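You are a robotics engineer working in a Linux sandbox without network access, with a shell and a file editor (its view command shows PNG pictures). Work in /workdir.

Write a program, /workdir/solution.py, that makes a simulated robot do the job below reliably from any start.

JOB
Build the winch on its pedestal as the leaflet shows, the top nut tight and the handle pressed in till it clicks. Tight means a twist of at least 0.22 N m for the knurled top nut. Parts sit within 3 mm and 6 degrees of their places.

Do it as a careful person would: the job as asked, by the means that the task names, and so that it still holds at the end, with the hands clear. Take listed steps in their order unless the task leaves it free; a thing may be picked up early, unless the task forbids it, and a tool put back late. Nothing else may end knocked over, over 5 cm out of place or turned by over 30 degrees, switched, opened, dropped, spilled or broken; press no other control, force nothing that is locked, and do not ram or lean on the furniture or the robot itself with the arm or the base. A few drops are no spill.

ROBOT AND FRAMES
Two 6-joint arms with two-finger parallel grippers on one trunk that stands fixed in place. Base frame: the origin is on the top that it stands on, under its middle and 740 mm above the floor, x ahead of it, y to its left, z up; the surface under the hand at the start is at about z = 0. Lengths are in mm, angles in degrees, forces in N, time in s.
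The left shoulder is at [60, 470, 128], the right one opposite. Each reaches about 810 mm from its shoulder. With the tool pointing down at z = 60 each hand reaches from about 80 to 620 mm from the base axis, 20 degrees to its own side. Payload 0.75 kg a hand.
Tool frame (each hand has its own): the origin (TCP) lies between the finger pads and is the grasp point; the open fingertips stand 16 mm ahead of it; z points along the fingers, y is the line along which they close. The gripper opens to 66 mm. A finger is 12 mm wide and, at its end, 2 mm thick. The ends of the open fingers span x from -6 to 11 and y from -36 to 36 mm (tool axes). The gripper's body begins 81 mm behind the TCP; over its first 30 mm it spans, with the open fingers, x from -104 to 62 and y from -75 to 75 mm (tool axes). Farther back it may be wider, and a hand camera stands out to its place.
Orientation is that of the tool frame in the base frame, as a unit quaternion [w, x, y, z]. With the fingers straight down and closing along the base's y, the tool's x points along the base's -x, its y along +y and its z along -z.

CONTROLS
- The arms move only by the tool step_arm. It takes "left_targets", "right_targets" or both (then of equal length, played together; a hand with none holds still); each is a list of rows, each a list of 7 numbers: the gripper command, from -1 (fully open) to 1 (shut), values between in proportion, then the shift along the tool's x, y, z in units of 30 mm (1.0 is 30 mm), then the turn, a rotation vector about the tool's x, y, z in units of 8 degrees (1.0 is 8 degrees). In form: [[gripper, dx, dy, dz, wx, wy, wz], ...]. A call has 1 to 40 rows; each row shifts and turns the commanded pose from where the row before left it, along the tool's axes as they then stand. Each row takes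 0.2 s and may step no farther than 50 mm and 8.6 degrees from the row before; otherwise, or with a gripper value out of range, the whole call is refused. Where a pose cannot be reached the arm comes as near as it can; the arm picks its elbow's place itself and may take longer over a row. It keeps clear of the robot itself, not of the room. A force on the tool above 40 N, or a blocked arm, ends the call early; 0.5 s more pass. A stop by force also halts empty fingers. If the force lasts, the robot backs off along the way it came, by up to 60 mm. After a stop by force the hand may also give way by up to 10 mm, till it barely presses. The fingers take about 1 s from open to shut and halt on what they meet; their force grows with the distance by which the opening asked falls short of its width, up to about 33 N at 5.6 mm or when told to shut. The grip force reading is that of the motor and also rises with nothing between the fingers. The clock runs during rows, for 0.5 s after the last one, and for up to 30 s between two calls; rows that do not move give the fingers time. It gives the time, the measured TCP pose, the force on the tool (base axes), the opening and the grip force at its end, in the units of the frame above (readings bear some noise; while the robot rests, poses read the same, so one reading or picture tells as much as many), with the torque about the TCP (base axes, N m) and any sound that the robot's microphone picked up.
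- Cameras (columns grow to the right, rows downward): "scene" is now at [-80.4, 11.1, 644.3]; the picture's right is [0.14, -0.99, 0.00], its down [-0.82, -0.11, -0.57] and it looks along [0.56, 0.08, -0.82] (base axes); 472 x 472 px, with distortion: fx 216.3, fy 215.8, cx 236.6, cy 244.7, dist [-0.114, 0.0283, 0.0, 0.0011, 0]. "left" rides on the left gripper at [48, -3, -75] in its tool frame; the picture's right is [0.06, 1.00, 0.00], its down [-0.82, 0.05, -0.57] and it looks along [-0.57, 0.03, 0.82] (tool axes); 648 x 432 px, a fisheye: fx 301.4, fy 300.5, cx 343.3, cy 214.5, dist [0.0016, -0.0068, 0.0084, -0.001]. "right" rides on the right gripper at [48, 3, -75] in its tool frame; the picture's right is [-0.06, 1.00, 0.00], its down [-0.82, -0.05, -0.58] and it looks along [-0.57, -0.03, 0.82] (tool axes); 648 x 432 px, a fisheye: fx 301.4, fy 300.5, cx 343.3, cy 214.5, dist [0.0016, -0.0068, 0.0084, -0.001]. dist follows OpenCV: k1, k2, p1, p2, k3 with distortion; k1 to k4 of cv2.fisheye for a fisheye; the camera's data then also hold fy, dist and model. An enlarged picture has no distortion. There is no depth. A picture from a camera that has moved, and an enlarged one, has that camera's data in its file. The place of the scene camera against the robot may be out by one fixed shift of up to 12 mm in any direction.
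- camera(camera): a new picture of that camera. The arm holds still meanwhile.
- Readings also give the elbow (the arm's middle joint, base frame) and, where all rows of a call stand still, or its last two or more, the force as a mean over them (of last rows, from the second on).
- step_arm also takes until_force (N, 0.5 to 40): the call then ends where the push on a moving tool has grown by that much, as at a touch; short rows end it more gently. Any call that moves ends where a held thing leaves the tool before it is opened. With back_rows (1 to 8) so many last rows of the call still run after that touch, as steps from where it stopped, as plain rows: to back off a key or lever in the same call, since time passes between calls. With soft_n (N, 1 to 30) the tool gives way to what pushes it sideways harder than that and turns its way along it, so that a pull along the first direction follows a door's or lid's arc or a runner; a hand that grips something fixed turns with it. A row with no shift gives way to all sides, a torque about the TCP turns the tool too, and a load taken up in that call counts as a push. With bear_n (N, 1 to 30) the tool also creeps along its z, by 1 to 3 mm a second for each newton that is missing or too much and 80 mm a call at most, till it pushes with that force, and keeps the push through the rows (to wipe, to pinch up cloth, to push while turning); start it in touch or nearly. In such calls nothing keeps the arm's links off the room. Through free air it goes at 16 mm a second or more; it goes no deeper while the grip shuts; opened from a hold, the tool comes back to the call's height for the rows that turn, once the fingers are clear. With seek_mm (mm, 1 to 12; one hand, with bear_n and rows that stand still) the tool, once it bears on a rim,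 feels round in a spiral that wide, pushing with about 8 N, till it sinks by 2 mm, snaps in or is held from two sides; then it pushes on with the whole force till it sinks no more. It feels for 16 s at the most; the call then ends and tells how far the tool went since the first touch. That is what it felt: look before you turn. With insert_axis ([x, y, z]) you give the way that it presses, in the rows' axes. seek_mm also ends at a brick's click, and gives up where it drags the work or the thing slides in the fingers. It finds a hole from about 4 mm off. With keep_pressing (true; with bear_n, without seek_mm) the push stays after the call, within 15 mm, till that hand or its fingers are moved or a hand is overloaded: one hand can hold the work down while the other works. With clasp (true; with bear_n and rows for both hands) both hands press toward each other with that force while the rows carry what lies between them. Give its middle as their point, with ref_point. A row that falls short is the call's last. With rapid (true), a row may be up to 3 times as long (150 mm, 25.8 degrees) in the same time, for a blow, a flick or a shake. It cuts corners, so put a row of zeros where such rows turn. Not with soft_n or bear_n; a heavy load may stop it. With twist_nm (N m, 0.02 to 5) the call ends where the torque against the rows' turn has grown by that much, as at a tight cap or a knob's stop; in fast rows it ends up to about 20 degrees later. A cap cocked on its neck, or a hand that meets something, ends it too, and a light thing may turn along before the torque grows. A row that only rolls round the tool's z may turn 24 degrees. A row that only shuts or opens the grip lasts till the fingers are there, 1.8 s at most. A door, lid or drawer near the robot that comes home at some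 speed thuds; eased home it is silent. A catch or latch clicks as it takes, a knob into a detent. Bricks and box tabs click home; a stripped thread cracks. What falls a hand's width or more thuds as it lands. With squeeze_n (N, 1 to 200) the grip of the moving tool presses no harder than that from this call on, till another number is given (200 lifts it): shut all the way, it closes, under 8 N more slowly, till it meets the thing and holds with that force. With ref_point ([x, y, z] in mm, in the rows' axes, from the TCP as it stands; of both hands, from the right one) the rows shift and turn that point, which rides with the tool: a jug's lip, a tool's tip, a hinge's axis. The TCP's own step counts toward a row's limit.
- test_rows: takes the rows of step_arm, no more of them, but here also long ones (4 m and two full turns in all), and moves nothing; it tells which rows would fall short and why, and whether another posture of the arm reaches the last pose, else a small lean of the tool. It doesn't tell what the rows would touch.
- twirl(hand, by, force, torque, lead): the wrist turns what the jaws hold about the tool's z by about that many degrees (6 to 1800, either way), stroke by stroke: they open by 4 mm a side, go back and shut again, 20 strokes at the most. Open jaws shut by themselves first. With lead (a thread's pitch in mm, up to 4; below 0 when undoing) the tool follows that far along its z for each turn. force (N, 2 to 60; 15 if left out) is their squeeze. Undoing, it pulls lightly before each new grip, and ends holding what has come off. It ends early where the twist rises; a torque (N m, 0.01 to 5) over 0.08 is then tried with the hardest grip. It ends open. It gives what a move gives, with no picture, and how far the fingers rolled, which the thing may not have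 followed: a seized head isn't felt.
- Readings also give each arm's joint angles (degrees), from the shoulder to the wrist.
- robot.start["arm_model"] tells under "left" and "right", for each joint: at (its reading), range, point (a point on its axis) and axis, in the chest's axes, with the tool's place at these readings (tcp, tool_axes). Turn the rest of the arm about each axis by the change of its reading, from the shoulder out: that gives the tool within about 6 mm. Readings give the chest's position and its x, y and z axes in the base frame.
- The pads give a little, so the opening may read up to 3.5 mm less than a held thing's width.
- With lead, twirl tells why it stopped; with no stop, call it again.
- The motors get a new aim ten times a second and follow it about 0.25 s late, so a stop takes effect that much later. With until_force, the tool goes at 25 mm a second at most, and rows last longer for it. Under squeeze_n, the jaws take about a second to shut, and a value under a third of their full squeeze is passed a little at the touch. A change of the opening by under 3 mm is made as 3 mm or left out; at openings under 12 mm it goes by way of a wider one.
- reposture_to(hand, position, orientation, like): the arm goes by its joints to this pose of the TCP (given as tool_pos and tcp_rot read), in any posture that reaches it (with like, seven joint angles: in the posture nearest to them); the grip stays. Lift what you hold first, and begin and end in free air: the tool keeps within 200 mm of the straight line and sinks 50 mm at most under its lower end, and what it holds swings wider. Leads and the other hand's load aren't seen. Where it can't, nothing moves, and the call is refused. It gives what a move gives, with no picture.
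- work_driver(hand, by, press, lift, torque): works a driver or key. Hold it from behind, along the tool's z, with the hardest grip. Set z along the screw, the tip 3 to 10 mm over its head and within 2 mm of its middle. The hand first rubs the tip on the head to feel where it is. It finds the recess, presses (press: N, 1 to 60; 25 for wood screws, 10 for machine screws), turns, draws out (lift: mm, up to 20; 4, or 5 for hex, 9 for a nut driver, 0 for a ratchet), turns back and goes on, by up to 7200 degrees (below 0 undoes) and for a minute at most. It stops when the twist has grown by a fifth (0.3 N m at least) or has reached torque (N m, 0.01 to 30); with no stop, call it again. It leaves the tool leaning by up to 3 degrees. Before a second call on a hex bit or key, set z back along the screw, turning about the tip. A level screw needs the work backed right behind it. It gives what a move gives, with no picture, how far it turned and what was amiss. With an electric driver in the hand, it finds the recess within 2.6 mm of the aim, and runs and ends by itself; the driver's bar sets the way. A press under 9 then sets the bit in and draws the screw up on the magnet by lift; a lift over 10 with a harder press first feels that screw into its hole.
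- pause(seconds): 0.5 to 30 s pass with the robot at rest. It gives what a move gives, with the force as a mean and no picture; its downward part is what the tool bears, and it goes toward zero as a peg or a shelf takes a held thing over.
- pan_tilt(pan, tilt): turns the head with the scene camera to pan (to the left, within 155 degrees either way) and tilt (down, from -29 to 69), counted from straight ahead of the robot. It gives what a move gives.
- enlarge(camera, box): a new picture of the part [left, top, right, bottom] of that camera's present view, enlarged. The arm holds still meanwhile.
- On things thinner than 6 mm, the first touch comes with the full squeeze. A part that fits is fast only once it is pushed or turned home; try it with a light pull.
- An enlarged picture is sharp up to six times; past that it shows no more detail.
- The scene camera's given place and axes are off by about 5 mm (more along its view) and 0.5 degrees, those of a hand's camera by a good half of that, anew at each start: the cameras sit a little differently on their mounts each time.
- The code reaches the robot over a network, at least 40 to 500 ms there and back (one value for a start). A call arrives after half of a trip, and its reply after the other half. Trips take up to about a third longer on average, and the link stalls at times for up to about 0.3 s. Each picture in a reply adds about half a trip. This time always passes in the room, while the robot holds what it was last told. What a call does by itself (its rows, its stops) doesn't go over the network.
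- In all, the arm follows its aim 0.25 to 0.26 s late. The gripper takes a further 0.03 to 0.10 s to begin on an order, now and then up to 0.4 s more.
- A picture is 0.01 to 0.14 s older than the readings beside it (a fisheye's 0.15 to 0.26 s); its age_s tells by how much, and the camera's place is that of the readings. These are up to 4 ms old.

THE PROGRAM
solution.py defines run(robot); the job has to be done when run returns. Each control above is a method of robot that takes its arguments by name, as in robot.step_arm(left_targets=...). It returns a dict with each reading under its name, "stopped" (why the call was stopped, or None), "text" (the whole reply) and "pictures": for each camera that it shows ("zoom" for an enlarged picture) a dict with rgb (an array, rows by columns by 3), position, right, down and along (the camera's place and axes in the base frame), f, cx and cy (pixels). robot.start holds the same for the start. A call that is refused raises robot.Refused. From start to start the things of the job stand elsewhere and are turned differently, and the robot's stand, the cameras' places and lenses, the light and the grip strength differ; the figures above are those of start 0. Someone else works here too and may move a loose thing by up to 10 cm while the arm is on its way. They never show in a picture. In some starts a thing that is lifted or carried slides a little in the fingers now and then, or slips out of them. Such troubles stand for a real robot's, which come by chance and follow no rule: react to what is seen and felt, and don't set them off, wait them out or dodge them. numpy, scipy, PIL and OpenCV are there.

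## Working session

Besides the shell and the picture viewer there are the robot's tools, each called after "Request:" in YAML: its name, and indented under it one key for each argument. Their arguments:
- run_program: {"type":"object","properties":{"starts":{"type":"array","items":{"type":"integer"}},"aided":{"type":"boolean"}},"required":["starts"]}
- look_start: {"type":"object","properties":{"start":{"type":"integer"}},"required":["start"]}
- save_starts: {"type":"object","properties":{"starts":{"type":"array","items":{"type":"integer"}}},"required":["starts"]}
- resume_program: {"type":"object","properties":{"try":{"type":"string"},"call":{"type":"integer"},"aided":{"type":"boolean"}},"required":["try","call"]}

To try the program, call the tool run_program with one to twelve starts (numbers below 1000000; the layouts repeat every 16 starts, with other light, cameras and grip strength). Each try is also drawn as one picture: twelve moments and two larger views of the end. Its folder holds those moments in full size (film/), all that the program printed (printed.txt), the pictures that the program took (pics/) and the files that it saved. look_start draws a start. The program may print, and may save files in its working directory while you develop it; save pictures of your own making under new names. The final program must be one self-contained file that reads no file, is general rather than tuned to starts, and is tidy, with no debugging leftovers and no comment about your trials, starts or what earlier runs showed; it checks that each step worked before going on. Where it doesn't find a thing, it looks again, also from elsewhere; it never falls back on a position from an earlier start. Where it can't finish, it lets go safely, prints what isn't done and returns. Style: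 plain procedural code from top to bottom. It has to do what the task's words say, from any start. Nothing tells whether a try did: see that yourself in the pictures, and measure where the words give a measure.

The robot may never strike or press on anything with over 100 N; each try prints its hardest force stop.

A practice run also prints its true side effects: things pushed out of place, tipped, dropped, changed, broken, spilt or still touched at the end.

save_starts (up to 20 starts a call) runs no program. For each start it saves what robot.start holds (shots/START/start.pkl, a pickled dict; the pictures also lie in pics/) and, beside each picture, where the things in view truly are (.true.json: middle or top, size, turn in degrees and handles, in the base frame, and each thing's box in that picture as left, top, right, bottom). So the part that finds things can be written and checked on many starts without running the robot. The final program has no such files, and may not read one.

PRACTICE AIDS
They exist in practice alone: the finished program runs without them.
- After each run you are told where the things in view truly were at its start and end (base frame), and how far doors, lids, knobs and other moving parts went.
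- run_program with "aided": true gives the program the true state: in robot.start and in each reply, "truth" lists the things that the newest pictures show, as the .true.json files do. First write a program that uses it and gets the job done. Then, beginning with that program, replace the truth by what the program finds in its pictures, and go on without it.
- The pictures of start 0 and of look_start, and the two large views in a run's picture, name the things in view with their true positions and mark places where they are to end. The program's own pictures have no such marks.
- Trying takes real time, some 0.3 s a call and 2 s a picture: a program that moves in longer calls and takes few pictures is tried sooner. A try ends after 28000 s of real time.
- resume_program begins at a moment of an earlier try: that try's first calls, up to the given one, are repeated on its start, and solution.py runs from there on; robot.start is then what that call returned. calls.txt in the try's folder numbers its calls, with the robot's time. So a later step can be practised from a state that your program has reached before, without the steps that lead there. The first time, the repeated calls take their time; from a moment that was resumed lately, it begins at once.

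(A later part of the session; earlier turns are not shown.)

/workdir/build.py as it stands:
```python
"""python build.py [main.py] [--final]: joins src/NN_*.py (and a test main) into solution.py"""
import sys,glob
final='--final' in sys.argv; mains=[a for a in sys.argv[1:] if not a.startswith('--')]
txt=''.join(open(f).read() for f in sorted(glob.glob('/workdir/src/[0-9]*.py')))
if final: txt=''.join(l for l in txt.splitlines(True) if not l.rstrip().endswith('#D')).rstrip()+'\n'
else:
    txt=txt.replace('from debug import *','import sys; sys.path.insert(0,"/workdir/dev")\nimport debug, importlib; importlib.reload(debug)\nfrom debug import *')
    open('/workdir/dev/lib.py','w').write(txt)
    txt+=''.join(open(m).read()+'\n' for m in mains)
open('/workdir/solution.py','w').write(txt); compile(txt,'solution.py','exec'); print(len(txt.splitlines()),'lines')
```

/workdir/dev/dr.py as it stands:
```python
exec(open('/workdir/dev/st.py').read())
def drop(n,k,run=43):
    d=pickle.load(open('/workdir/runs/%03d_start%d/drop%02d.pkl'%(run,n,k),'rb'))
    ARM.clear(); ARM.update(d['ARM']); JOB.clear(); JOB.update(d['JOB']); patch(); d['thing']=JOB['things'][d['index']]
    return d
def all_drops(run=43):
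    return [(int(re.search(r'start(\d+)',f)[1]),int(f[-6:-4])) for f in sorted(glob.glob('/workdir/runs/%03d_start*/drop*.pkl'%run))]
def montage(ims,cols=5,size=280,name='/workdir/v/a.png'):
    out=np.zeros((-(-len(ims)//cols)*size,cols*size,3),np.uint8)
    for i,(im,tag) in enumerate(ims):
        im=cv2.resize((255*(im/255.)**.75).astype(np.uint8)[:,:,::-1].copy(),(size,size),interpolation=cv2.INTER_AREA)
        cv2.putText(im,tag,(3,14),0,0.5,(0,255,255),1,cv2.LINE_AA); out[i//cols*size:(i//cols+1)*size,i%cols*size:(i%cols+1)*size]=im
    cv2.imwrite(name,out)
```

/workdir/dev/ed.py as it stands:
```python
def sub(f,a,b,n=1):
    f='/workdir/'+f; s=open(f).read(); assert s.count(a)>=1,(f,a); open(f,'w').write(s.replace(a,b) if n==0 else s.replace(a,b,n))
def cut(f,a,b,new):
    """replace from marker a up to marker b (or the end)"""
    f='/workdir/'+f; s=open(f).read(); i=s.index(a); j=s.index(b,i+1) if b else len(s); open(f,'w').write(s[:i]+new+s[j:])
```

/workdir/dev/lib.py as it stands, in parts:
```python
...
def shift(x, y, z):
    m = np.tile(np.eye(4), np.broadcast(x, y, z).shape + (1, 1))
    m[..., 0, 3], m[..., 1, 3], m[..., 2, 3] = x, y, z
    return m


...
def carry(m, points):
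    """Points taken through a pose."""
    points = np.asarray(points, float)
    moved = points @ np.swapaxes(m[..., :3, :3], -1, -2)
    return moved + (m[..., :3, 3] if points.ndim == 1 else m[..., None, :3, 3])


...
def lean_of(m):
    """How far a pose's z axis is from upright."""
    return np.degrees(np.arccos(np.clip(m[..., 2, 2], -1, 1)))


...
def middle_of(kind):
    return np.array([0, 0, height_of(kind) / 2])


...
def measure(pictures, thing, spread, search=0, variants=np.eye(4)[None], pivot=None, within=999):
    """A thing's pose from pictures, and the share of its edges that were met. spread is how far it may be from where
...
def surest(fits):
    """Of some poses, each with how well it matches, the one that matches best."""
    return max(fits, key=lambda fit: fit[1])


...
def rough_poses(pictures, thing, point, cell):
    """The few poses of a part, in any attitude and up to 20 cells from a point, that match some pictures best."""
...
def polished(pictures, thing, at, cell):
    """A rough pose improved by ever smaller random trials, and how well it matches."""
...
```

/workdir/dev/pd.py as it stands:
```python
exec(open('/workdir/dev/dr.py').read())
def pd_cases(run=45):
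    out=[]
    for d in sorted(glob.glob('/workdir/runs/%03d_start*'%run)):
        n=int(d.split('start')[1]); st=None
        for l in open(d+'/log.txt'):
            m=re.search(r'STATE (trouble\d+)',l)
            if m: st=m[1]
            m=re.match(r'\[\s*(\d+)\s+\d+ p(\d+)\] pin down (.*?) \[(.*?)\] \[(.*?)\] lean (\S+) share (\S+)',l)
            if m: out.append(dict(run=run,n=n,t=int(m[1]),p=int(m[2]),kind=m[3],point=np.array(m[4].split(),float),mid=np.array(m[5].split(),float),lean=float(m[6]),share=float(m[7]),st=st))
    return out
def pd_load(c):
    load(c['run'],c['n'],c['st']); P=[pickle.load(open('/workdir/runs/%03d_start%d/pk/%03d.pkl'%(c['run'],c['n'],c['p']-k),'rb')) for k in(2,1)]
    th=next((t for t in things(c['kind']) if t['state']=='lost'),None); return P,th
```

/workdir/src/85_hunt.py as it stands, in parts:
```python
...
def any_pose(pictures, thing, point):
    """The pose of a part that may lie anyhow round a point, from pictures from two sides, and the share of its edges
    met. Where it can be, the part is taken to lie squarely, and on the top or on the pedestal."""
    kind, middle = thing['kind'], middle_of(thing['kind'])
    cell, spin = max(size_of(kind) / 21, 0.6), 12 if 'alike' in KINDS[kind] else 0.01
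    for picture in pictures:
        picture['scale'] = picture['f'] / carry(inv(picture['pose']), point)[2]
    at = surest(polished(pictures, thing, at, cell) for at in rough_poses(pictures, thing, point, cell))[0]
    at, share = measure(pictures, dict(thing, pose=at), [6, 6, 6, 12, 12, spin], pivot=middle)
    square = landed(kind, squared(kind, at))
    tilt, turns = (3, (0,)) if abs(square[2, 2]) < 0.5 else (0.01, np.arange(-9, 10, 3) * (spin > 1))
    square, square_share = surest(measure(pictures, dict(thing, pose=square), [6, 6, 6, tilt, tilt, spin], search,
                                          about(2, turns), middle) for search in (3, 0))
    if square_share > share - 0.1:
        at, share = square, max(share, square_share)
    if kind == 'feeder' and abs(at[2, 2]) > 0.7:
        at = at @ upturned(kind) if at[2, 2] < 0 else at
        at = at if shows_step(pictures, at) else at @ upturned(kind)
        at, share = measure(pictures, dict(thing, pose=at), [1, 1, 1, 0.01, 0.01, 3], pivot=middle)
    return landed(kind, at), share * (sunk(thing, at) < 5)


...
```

```bash
cd /workdir; python build.py t/drop.py t/m_rec2.py; cat > /tmp/s1.py <<'E'
exec(open('/workdir/dev/pd.py').read())
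import time
cs=[c for c in pd_cases(45) if c['kind']=='spindle']
for c in cs: print(c['n'],c['t'],c['point'],c['mid'],c['lean'],c['share'])
E
OMP_NUM_THREADS=1 python /tmp/s1.py; cat /tmp/ev.py; cat /tmp/mc2.txt
```

```text
2661 lines
32 2963 [ 478.   -126.     32.45] [ 481.3  -180.36   -2.4 ] 79.3 0.2
32 2979 [578.   154.    12.45] [588.53 108.54   5.75] 81.9 0.58
32 3170 [154.    10.    12.45] [181.29 -13.19  10.82] 88.45 0.66
34 2269 [ 438.   -186.     42.45] [ 453.94 -154.9    33.77] 112.09 0.76
34 2583 [142.   -22.    12.45] [134.32   6.13   7.67] 83.88 0.65
35 2656 [ 522.   -182.     12.45] [ 533.96 -185.19   24.89] 102.15 0.73
36 2866 [494.    42.    57.45] [490.63  53.9   59.41] 18.35 0.25
36 2881 [542.     2.    22.45] [490.4   55.12  66.46] 14.37 0.34
36 2901 [486.   -42.    32.45] [511.35 -44.86  35.73] 93.62 0.29
36 2918 [562.   138.    12.45] [613.25 137.14  38.2 ] 84.45 0.22
36 2939 [ 490.   -122.     22.45] [477.75 -87.99   5.86] 79.35 0.2
41 2150 [274.   -94.    12.45] [ 265.05 -129.69   10.31] 87.3 0.72
42 2640 [ 582.   -122.     12.45] [573.48 -78.29  10.55] 87.12 0.66
47 2155 [ 498.   -150.     57.45] [ 469.07 -177.02   12.53] 90.24 0.33
47 2169 [ 474.   -234.     32.45] [ 468.88 -268.56    1.99] 91.35 0.39
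47 2177 [ 558.   -130.     12.45] [ 611.91 -107.97   17.6 ] 95.18 0.34
47 2186 [ 470.   -318.     22.45] [ 512.55 -281.85  -24.64] 69.72 0.0
47 2253 [ 494.   -142.     42.45] [ 469.15 -177.12   10.36] 87.17 0.33
47 2267 [ 482.   -234.     12.45] [ 469.66 -273.71    2.32] 100.33 0.37
47 2282 [666.   606.    12.45] [647.33 611.47  39.82] 35.09 0.17
47 2295 [ 642.   -142.     22.45] [ 667.28 -162.16    3.34] 98.38 0.35
47 2304 [ 706.   -142.     12.45] [ 657.56 -169.81   59.33] 151.58 0.23
47 2380 [ 482.   -146.     57.45] [ 502.44 -190.04   75.54] 93.06 0.29
47 2394 [ 482.   -222.     22.45] [ 469.09 -240.91   16.22] 81.64 0.28
47 2408 [666.   622.    12.45] [649.58 632.03  25.33] 128.14 0.18
47 2422 [ 502.   -314.     12.45] [ 469.78 -274.18    1.86] 100.3 0.29
47 2431 [ 678.   -170.    142.45] [ 691.38 -216.14  180.51] 63.77 0.2
47 2510 [ 494.   -134.     57.45] [ 469.83 -194.82   11.02] 88.36 0.24
47 2523 [ 486.   -210.     12.45] [ 468.63 -231.53   15.12] 111.25 0.21
47 2532 [ 486.   -274.     12.45] [ 468.19 -268.73    4.11] 92.9 0.29
47 2545 [670.   590.    12.45] [700.12 539.74  28.78] 138.28 0.0
47 2559 [ 634.   -142.     57.45] [ 667.45 -161.54    3.35] 96.76 0.38
47 2586 [ 506.   -146.     32.45] [ 520.24 -173.1    -4.24] 84.25 0.23
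47 2600 [ 470.   -218.     32.45] [ 506.01 -236.89   18.56] 87.16 0.26
47 2610 [ 482.   -322.     12.45] [ 470.18 -278.48  -19.37] 62.76 0.3
47 2619 [ 510.   -266.     12.45] [ 476.01 -290.4    42.24] 138.49 0.33
47 2627 [ 570.   -150.     12.45] [ 637.25 -164.38   46.36] 127.5 0.21
47 2696 [ 502.   -134.     22.45] [ 483.51 -124.52   31.39] 127.24 0.24
47 2711 [ 482.   -246.     22.45] [ 472.04 -268.99    1.23] 89.2 0.27
47 2720 [ 630.   -146.     42.45] [ 614.2  -109.65   13.99] 91.84 0.42
exec(open('/tmp/c.py').read().split("if __name__")[0])
exec(open('/workdir/dev/pd.py').read())
DBG['draw']=False; lib.note=lambda *a:None
C=pd_cases()
if sys.argv[1]=='0':
  for c in C:
    if c['share']>=0.4 or c['kind']=='feeder':
        P,th=pd_load(c)
        if th is None: th=things(c['kind'])[0]
        at,sh=any_pose(P,th,c['point']); d=norm(carry(at,middle_of(c['kind']))-c['mid'])
        if d>1.5 or abs(sh-c['share'])>0.06 or abs(lean_of(at)-c['lean'])>4: print(c['n'],c['t'],c['kind'],'d %.1f lean %.0f>%.0f share %.2f>%.2f'%(d,c['lean'],lean_of(at),c['share'],sh),flush=True)
  for c in [c for c in C if c['n']==47 and c['t'] in(2155,2253,2380)]:
    P,th=pd_load(c); at,sh=any_pose(P,th,carry(th['pose'],middle_of('spindle'))-(0,0,25)); print(carry(at,middle_of('spindle')),lean_of(at),sh)
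else:
  for n,k in res:
    d=drop(n,k); th=d['thing']; old=res[n,k][0]; m=middle_of(th['kind'])
    at,sh=any_pose(d['close'][:2],th,carry(old,m)+(3,-4,2)); dd=norm(carry(at,m)-carry(old,m))
    if dd>1.5 or abs(sh-res[n,k][1])>0.08 or abs(abs(at[2,2])-abs(old[2,2]))>0.07: print(n,k,th['kind'],'d %.1f lean %.0f>%.0f (true %s) share %.2f>%.2f'%(dd,lean_of(old),lean_of(at),d['truth'] and d['truth'].get('tilt'),res[n,k][1],sh),res[n,k][2],flush=True)
print('end')
3 12 4 pawl True [345.  -0.] [ 28. -96.] no hand can take the pawl 0 0 7 s
   moved gear for pin
15 14 0 pin True [596.  38.] [214.  47.] no hand can take the pin 0 0 5 s
   moved cage for pawl
19 2 2 gear False [ 469. -198.] [ 146. -158.] no hand can take the gear 0 0 3 s
20 5 11 pawl False [ 473. -151.] [  93. -155.] no hand can take the pawl 0 0 3 s
```

```bash
cd /workdir; cat > /tmp/s1.py <<'E'
exec(open('/workdir/dev/pd.py').read())
import time
DBG['draw']=False; lib.note=lambda *a:None
cs=[c for c in pd_cases(45) if c['kind']=='spindle' and (c['n'],c['t']) in ((36,2866),(36,2881),(47,2155),(47,2253),(47,2380),(47,2510),(34,2269),(32,3170))]
for c in cs:
    P,th=pd_load(c); point=c['point']; kind='spindle'; middle=middle_of(kind)
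    for p in P: p['scale']=p['f']/carry(inv(p['pose']),point)[2]
    print(c['n'],c['t'],'last',carry(th['pose'],middle).round(),lean_of(th['pose']).round(),'scale',P[0]['scale'])
    for cell in (3,2):
        t=time.time()
        R=[polished(P,th,at,cell) for at in rough_poses(P,th,point,cell)]; at,s=surest(R)
        print('   cell',cell,carry(at,middle).round(),lean_of(at).round(),round(s,2),round(time.time()-t))
        R=[polished(P,th,shift(0,0,-z)@th['pose'],cell) for z in range(0,70,10)]; at,s=surest(R)
        a2,sh=measure(P, dict(th, pose=at), [6, 6, 6, 12, 12, 0.01], pivot=middle)
        print('     last',carry(at,middle).round(),lean_of(at).round(),round(s,2),round(sh,2),flush=True)
E
OMP_NUM_THREADS=1 python /tmp/s1.py
```

```text
32 3170 last [190.  -6.  57.] 90.0 scale 2.63054570155072
   cell 3 [182. -13.   9.] 88.0 1.28 3
     last [181. -13.   9.] 87.0 1.28 0.66
   cell 2 [181. -13.   9.] 88.0 1.31 3
     last [181. -13.   9.] 87.0 1.32 0.65
34 2269 last [ 437. -197.  192.] 1.0 scale 2.617885318012415
   cell 3 [ 454. -155.   36.] 113.0 1.18 8
     last [ 429. -193.  176.] 16.0 0.23 0.15
   cell 2 [ 454. -155.   34.] 112.0 1.25 8
     last [ 429. -193.  186.] 4.0 0.22 0.24
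36 2866 last [500.  48. 116.] 0.0 scale 2.6046724171111166
   cell 3 [491.  54.  64.] 18.0 0.91 8
     last [503.  46.  63.] 1.0 1.39 0.67
   cell 2 [479.  13.  20.] 87.0 0.7 8
     last [502.  47.  63.] 1.0 1.37 0.68
36 2881 last [500.  48. 116.] 0.0 scale 2.6490139049999115
   cell 3 [490.  55.  67.] 15.0 0.79 4
     last [498.  45.  65.] 3.0 1.24 0.59
   cell 2 [525. -13.  57.] 90.0 0.57 4
     last [501.  46.  65.] 1.0 1.21 0.57
47 2155 last [ 489. -140.  117.] 0.0 scale 2.614451791918177
   cell 3 [ 499. -180.   95.] 110.0 0.77 7
     last [ 491. -137.   73.] 16.0 0.46 0.22
   cell 2 [ 500. -197.   85.] 91.0 0.65 7
     last [ 489. -136.   73.] 16.0 0.33 0.22
47 2253 last [ 489. -140.  117.] 0.0 scale 2.7099528039816514
   cell 3 [ 467. -195.    8.] 96.0 0.71 7
     last [ 479. -131.   62.] 18.0 0.46 0.24
   cell 2 [ 468. -183.   11.] 91.0 0.66 8
     last [ 492. -141.   64.] 2.0 0.32 0.22
47 2380 last [ 489. -140.  117.] 0.0 scale 2.621440187162566
   cell 3 [ 502. -188.   75.] 92.0 0.91 8
     last [ 492. -142.   44.] 9.0 0.51 0.22
   cell 2 [ 493. -158.   91.] 19.0 1.0 8
     last [ 489. -143.   46.] 10.0 0.34 0.24
47 2510 last [ 489. -140.  117.] 0.0 scale 2.6544802795810263
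   cell 3 [ 469. -177.   13.] 92.0 0.98 8
     last [ 480. -129.   64.] 15.0 0.47 0.22
   cell 2 [ 469. -177.   16.] 88.0 0.9 9
     last [ 489. -137.   80.] 1.0 0.31 0.23
```

```bash
cd /workdir; cat > /tmp/s2.py <<'E'
exec(open('/workdir/dev/pd.py').read())
cs=[c for c in pd_cases(45) if c['kind']=='spindle' and (c['n'],c['t']) in ((36,2866),(47,2155),(47,2380))]
ims=[]
for c in cs:
    P,th=pd_load(c); ims+=[p['rgb'] for p in P]
montage(ims,3,400)
E
OMP_NUM_THREADS=1 python /tmp/s2.py; grep -i spindle runs/045_start47/printed.txt | head; ls runs/045_start47 | head -30
```

```text
failed [(18, 'spindle', 'no hand can take the spindle')]
done 18 real 2087 s troubles ['446 the gear was let fall', '896 the cage was let fall', '1155 the pawl was let fall', '1652 the feeder was let fall', '2134 the spindle was let fall', '2559 no spindle is to be seen', '2720 no hand can take the spindle', '2730 no hand can take the spindle', '2730 no hand can take the spindle', '2730 no hand can take the spindle', '2730 no hand can take the spindle', '2730 no hand can take the spindle']
calls.txt
film
film.png
fit
log.txt
pics
pk
printed.txt
solution.py
step00.pkl
step01.pkl
step02.pkl
step03.pkl
step04.pkl
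step05.pkl
step06.pkl
step07.pkl
step08.pkl
step09.pkl
step10.pkl
step11.pkl
step12.pkl
step13.pkl
step14.pkl
step15.pkl
step16.pkl
step17.pkl
step18.pkl
trouble1155.pkl
trouble1652.pklTraceback (most recent call last):
  File "/tmp/s2.py", line 6, in <module>
    montage(ims,3,400)
    ~~~~~~~^^^^^^^^^^^
  File "<string>", line 10, in montage
ValueError: too many values to unpack (expected 2)
```

View /workdir/v/a.png

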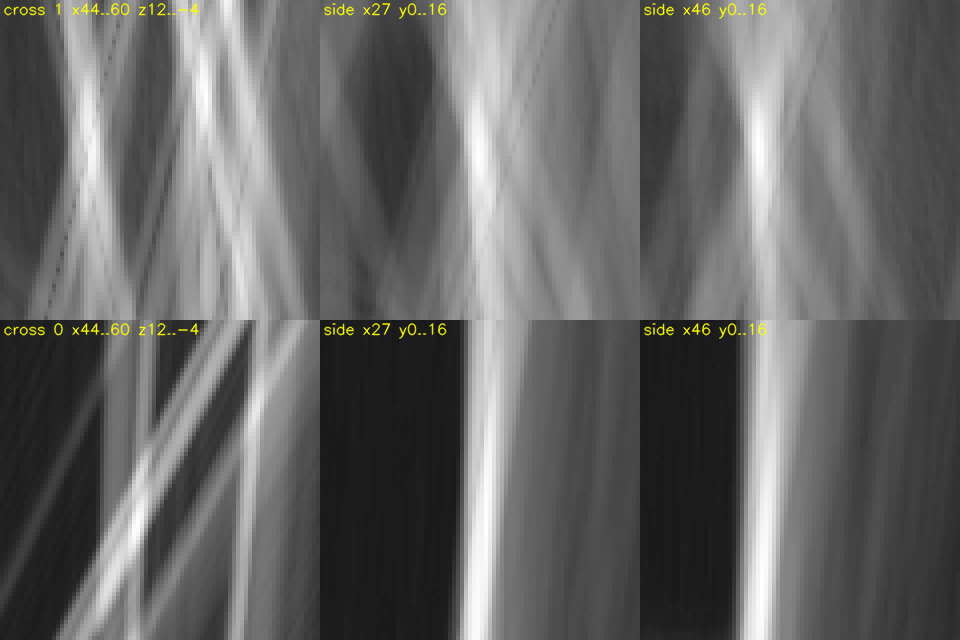

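```bash
cd /workdir; sed -n 1,14p dev/dr.py; sed -i "s/ims+=\[p\['rgb'\] for p in P\]/ims+=[(p['rgb'],str(c['t'])) for p in P]/" /tmp/s2.py; OMP_NUM_THREADS=1 python /tmp/s2.py
```

```text
exec(open('/workdir/dev/st.py').read())
def drop(n,k,run=43):
    d=pickle.load(open('/workdir/runs/%03d_start%d/drop%02d.pkl'%(run,n,k),'rb'))
    ARM.clear(); ARM.update(d['ARM']); JOB.clear(); JOB.update(d['JOB']); patch(); d['thing']=JOB['things'][d['index']]
    return d
def all_drops(run=43):
    return [(int(re.search(r'start(\d+)',f)[1]),int(f[-6:-4])) for f in sorted(glob.glob('/workdir/runs/%03d_start*/drop*.pkl'%run))]
def montage(ims,cols=5,size=280,name='/workdir/v/a.png'):
    out=np.zeros((-(-len(ims)//cols)*size,cols*size,3),np.uint8)
    for i,(im,tag) in enumerate(ims):
        im=cv2.resize((255*(im/255.)**.75).astype(np.uint8)[:,:,::-1].copy(),(size,size),interpolation=cv2.INTER_AREA)
        cv2.putText(im,tag,(3,14),0,0.5,(0,255,255),1,cv2.LINE_AA); out[i//cols*size:(i//cols+1)*size,i%cols*size:(i%cols+1)*size]=im
    cv2.imwrite(name,out)
```

View /workdir/v/a.png

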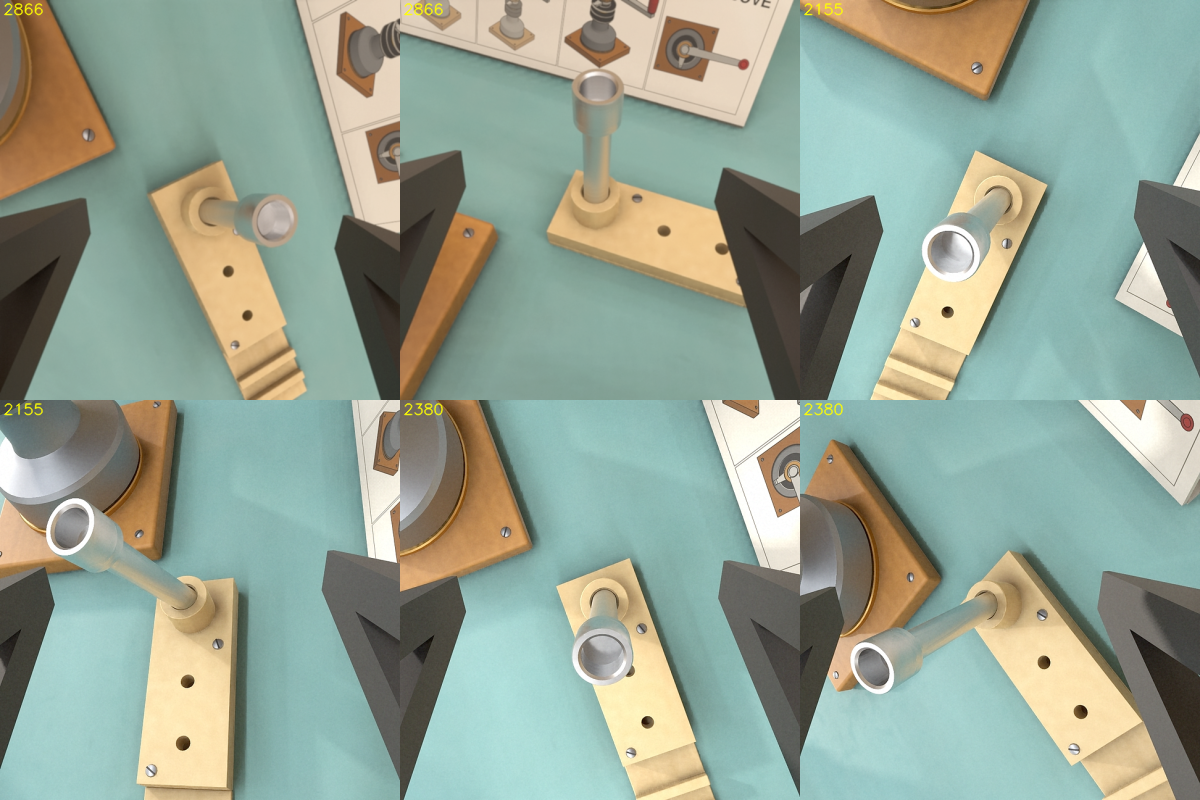

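```bash
cd /workdir; cat > /tmp/s1.py <<'E'
exec(open('/workdir/dev/pd.py').read())
import time
DBG['draw']=False; lib.note=lambda *a:None
cs=[c for c in pd_cases(45) if c['kind']=='spindle' and (c['n'],c['t']) in ((36,2866),(36,2881),(47,2155),(47,2253),(47,2380),(47,2510),(34,2269),(32,3170))]
for c in cs:
    P,th=pd_load(c); point=c['point']; kind='spindle'; middle=middle_of(kind)
    for p in P: p['scale']=p['f']/carry(inv(p['pose']),point)[2]
    print(c['n'],c['t'],point)
    for cell,up in ((2,0),(2,30),(2,60),(3,40),(1.5,40)):
        t=time.time()
        R=[polished(P,th,at,cell) for at in rough_poses(P,th,point+(0,0,up),cell)]; at,s=surest(R)
        a2,sh=measure(P, dict(th, pose=at), [6, 6, 6, 12, 12, 0.01], pivot=middle)
        print('   cell',cell,up,carry(at,middle).round(),lean_of(at).round(),round(s,2),round(sh,2),round(time.time()-t),flush=True)
E
OMP_NUM_THREADS=1 python /tmp/s1.py
```

```text
32 3170 [154.    10.    12.45]
   cell 2 0 [181. -13.   9.] 88.0 1.31 0.66 3
   cell 2 30 [202. -34.  -0.] 89.0 0.67 0.34 3
   cell 2 60 [186.  -7.  24.] 98.0 0.58 0.39 3
   cell 3 40 [182. -13.   9.] 87.0 1.29 0.64 3
   cell 1.5 40 [184.  12.  50.] 103.0 0.41 0.28 4
34 2269 [ 438.   -186.     42.45]
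   cell 2 0 [ 454. -155.   34.] 112.0 1.25 0.76 9
   cell 2 30 [ 413. -215.   25.] 105.0 0.6 0.19 9
   cell 2 60 [ 415. -219.  103.] 82.0 0.7 0.31 9
   cell 3 40 [ 452. -230.   24.] 128.0 0.56 0.2 9
   cell 1.5 40 [ 415. -219.  100.] 80.0 0.61 0.33 9
36 2866 [494.    42.    57.45]
   cell 2 0 [479.  13.  20.] 87.0 0.7 0.34 9
   cell 2 30 [502.  46.  63.] 0.0 1.36 0.68 8
   cell 2 60 [492.  54. 108.] 170.0 0.47 0.3 9
   cell 3 40 [491.  43.  63.] 15.0 0.94 0.34 9
   cell 1.5 40 [506.  47. 118.] 152.0 0.68 0.25 9
36 2881 [542.     2.    22.45]
   cell 2 0 [525. -13.  57.] 90.0 0.57 0.33 5
   cell 2 30 [526.  15.  56.] 91.0 0.77 0.42 4
   cell 2 60 [526.  14.  53.] 92.0 0.76 0.41 4
   cell 3 40 [515.  57.  70.] 16.0 0.77 0.31 4
   cell 1.5 40 [526.  15.  56.] 91.0 0.68 0.41 4
47 2155 [ 498.   -150.     57.45]
   cell 2 0 [ 500. -197.   85.] 91.0 0.65 0.24 7
   cell 2 30 [ 492. -161.   91.] 17.0 0.88 0.4 7
   cell 2 60 [ 500. -202.   85.] 90.0 0.8 0.28 8
   cell 3 40 [ 500. -186.   88.] 102.0 0.72 0.26 7
   cell 1.5 40 [ 485. -148.   91.] 22.0 0.94 0.49 8
47 2253 [ 494.   -142.     42.45]
   cell 2 0 [ 468. -183.   11.] 91.0 0.66 0.26 8
   cell 2 30 [ 472. -162.   58.] 86.0 0.75 0.29 8
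   cell 2 60 [ 496. -170.  113.] 87.0 0.7 0.29 8
   cell 3 40 [ 503. -178.   55.] 72.0 0.77 0.26 9
   cell 1.5 40 [ 484. -154.   89.] 16.0 1.23 0.73 9
47 2380 [ 482.   -146.     57.45]
   cell 2 0 [ 493. -158.   91.] 19.0 1.0 0.48 8
   cell 2 30 [ 484. -154.   89.] 16.0 1.67 0.77 9
   cell 2 60 [ 475. -151.   88.] 19.0 0.97 0.47 9
   cell 3 40 [ 479. -152.   89.] 17.0 1.24 0.61 8
   cell 1.5 40 [ 474. -150.   88.] 19.0 0.96 0.49 9
47 2510 [ 494.   -134.     57.45]
   cell 2 0 [ 469. -177.   16.] 88.0 0.9 0.35 9
   cell 2 30 [ 484. -154.   89.] 16.0 1.51 0.76 8
   cell 2 60 [ 499. -174.   83.] 89.0 0.56 0.26 8
   cell 3 40 [ 492. -159.   90.] 17.0 1.05 0.47 8
   cell 1.5 40 [ 484. -154.   89.] 16.0 1.68 0.75 9
```

```bash
cd /workdir; python - <<'E'
import sys; sys.path.insert(0,'dev')
from ed import *
sub('src/85_hunt.py',"""    at = surest(polished(pictures, thing, at, cell) for at in rough_poses(pictures, thing, point, cell))[0]
""","""    searches = [(point, cell)] + [(point + (0, 0, 30), 2)] * (cell > 2.5)
    at = surest(polished(pictures, thing, at, fine) for centre, fine in searches
                for at in rough_poses(pictures, thing, centre, fine))[0]
""")
E
python build.py t/drop.py t/m_rec2.py; cat /tmp/mc2.txt
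```

```text
2663 lines
3 12 4 pawl True [345.  -0.] [ 28. -96.] no hand can take the pawl 0 0 7 s
   moved gear for pin
15 14 0 pin True [596.  38.] [214.  47.] no hand can take the pin 0 0 5 s
   moved cage for pawl
19 2 2 gear False [ 469. -198.] [ 146. -158.] no hand can take the gear 0 0 3 s
20 5 11 pawl False [ 473. -151.] [  93. -155.] no hand can take the pawl 0 0 3 s
   moved handle for pin
36 1 5 pawl False [302. -50.] [-35. -94.] no hand can take the pawl 0 0 5 s
   moved spindle for pin
48 9 11 pawl False [-11.  59.] [-298.  -35.] no hand can take the pawl 0 0 3 s
62 3 5 pawl True [466. -74.] [ 91. -75.] no hand can take the pawl 0 0 11 s
65 15 11 pawl False [288.  33.] [-86.  34.] no hand can take the pawl 0 0 4 s
68 2 11 pawl False [234. -55.] [-89. -14.] no hand can take the pawl 0 0 3 s
72 5 0 pin True [ 533. -159.] [ 154. -162.] no hand can take the pin 0 0 8 s
73 3 5 pawl False [287.  13.] [-87.  13.] no hand can take the pawl 0 0 3 s
78 12 0 pin True [544. 265.] [227. 169.] no hand can take the pin 0 0 6 s
86 6 4 pawl False [278. -36.] [-54. -91.] no hand can take the pawl 0 0 3 s
```

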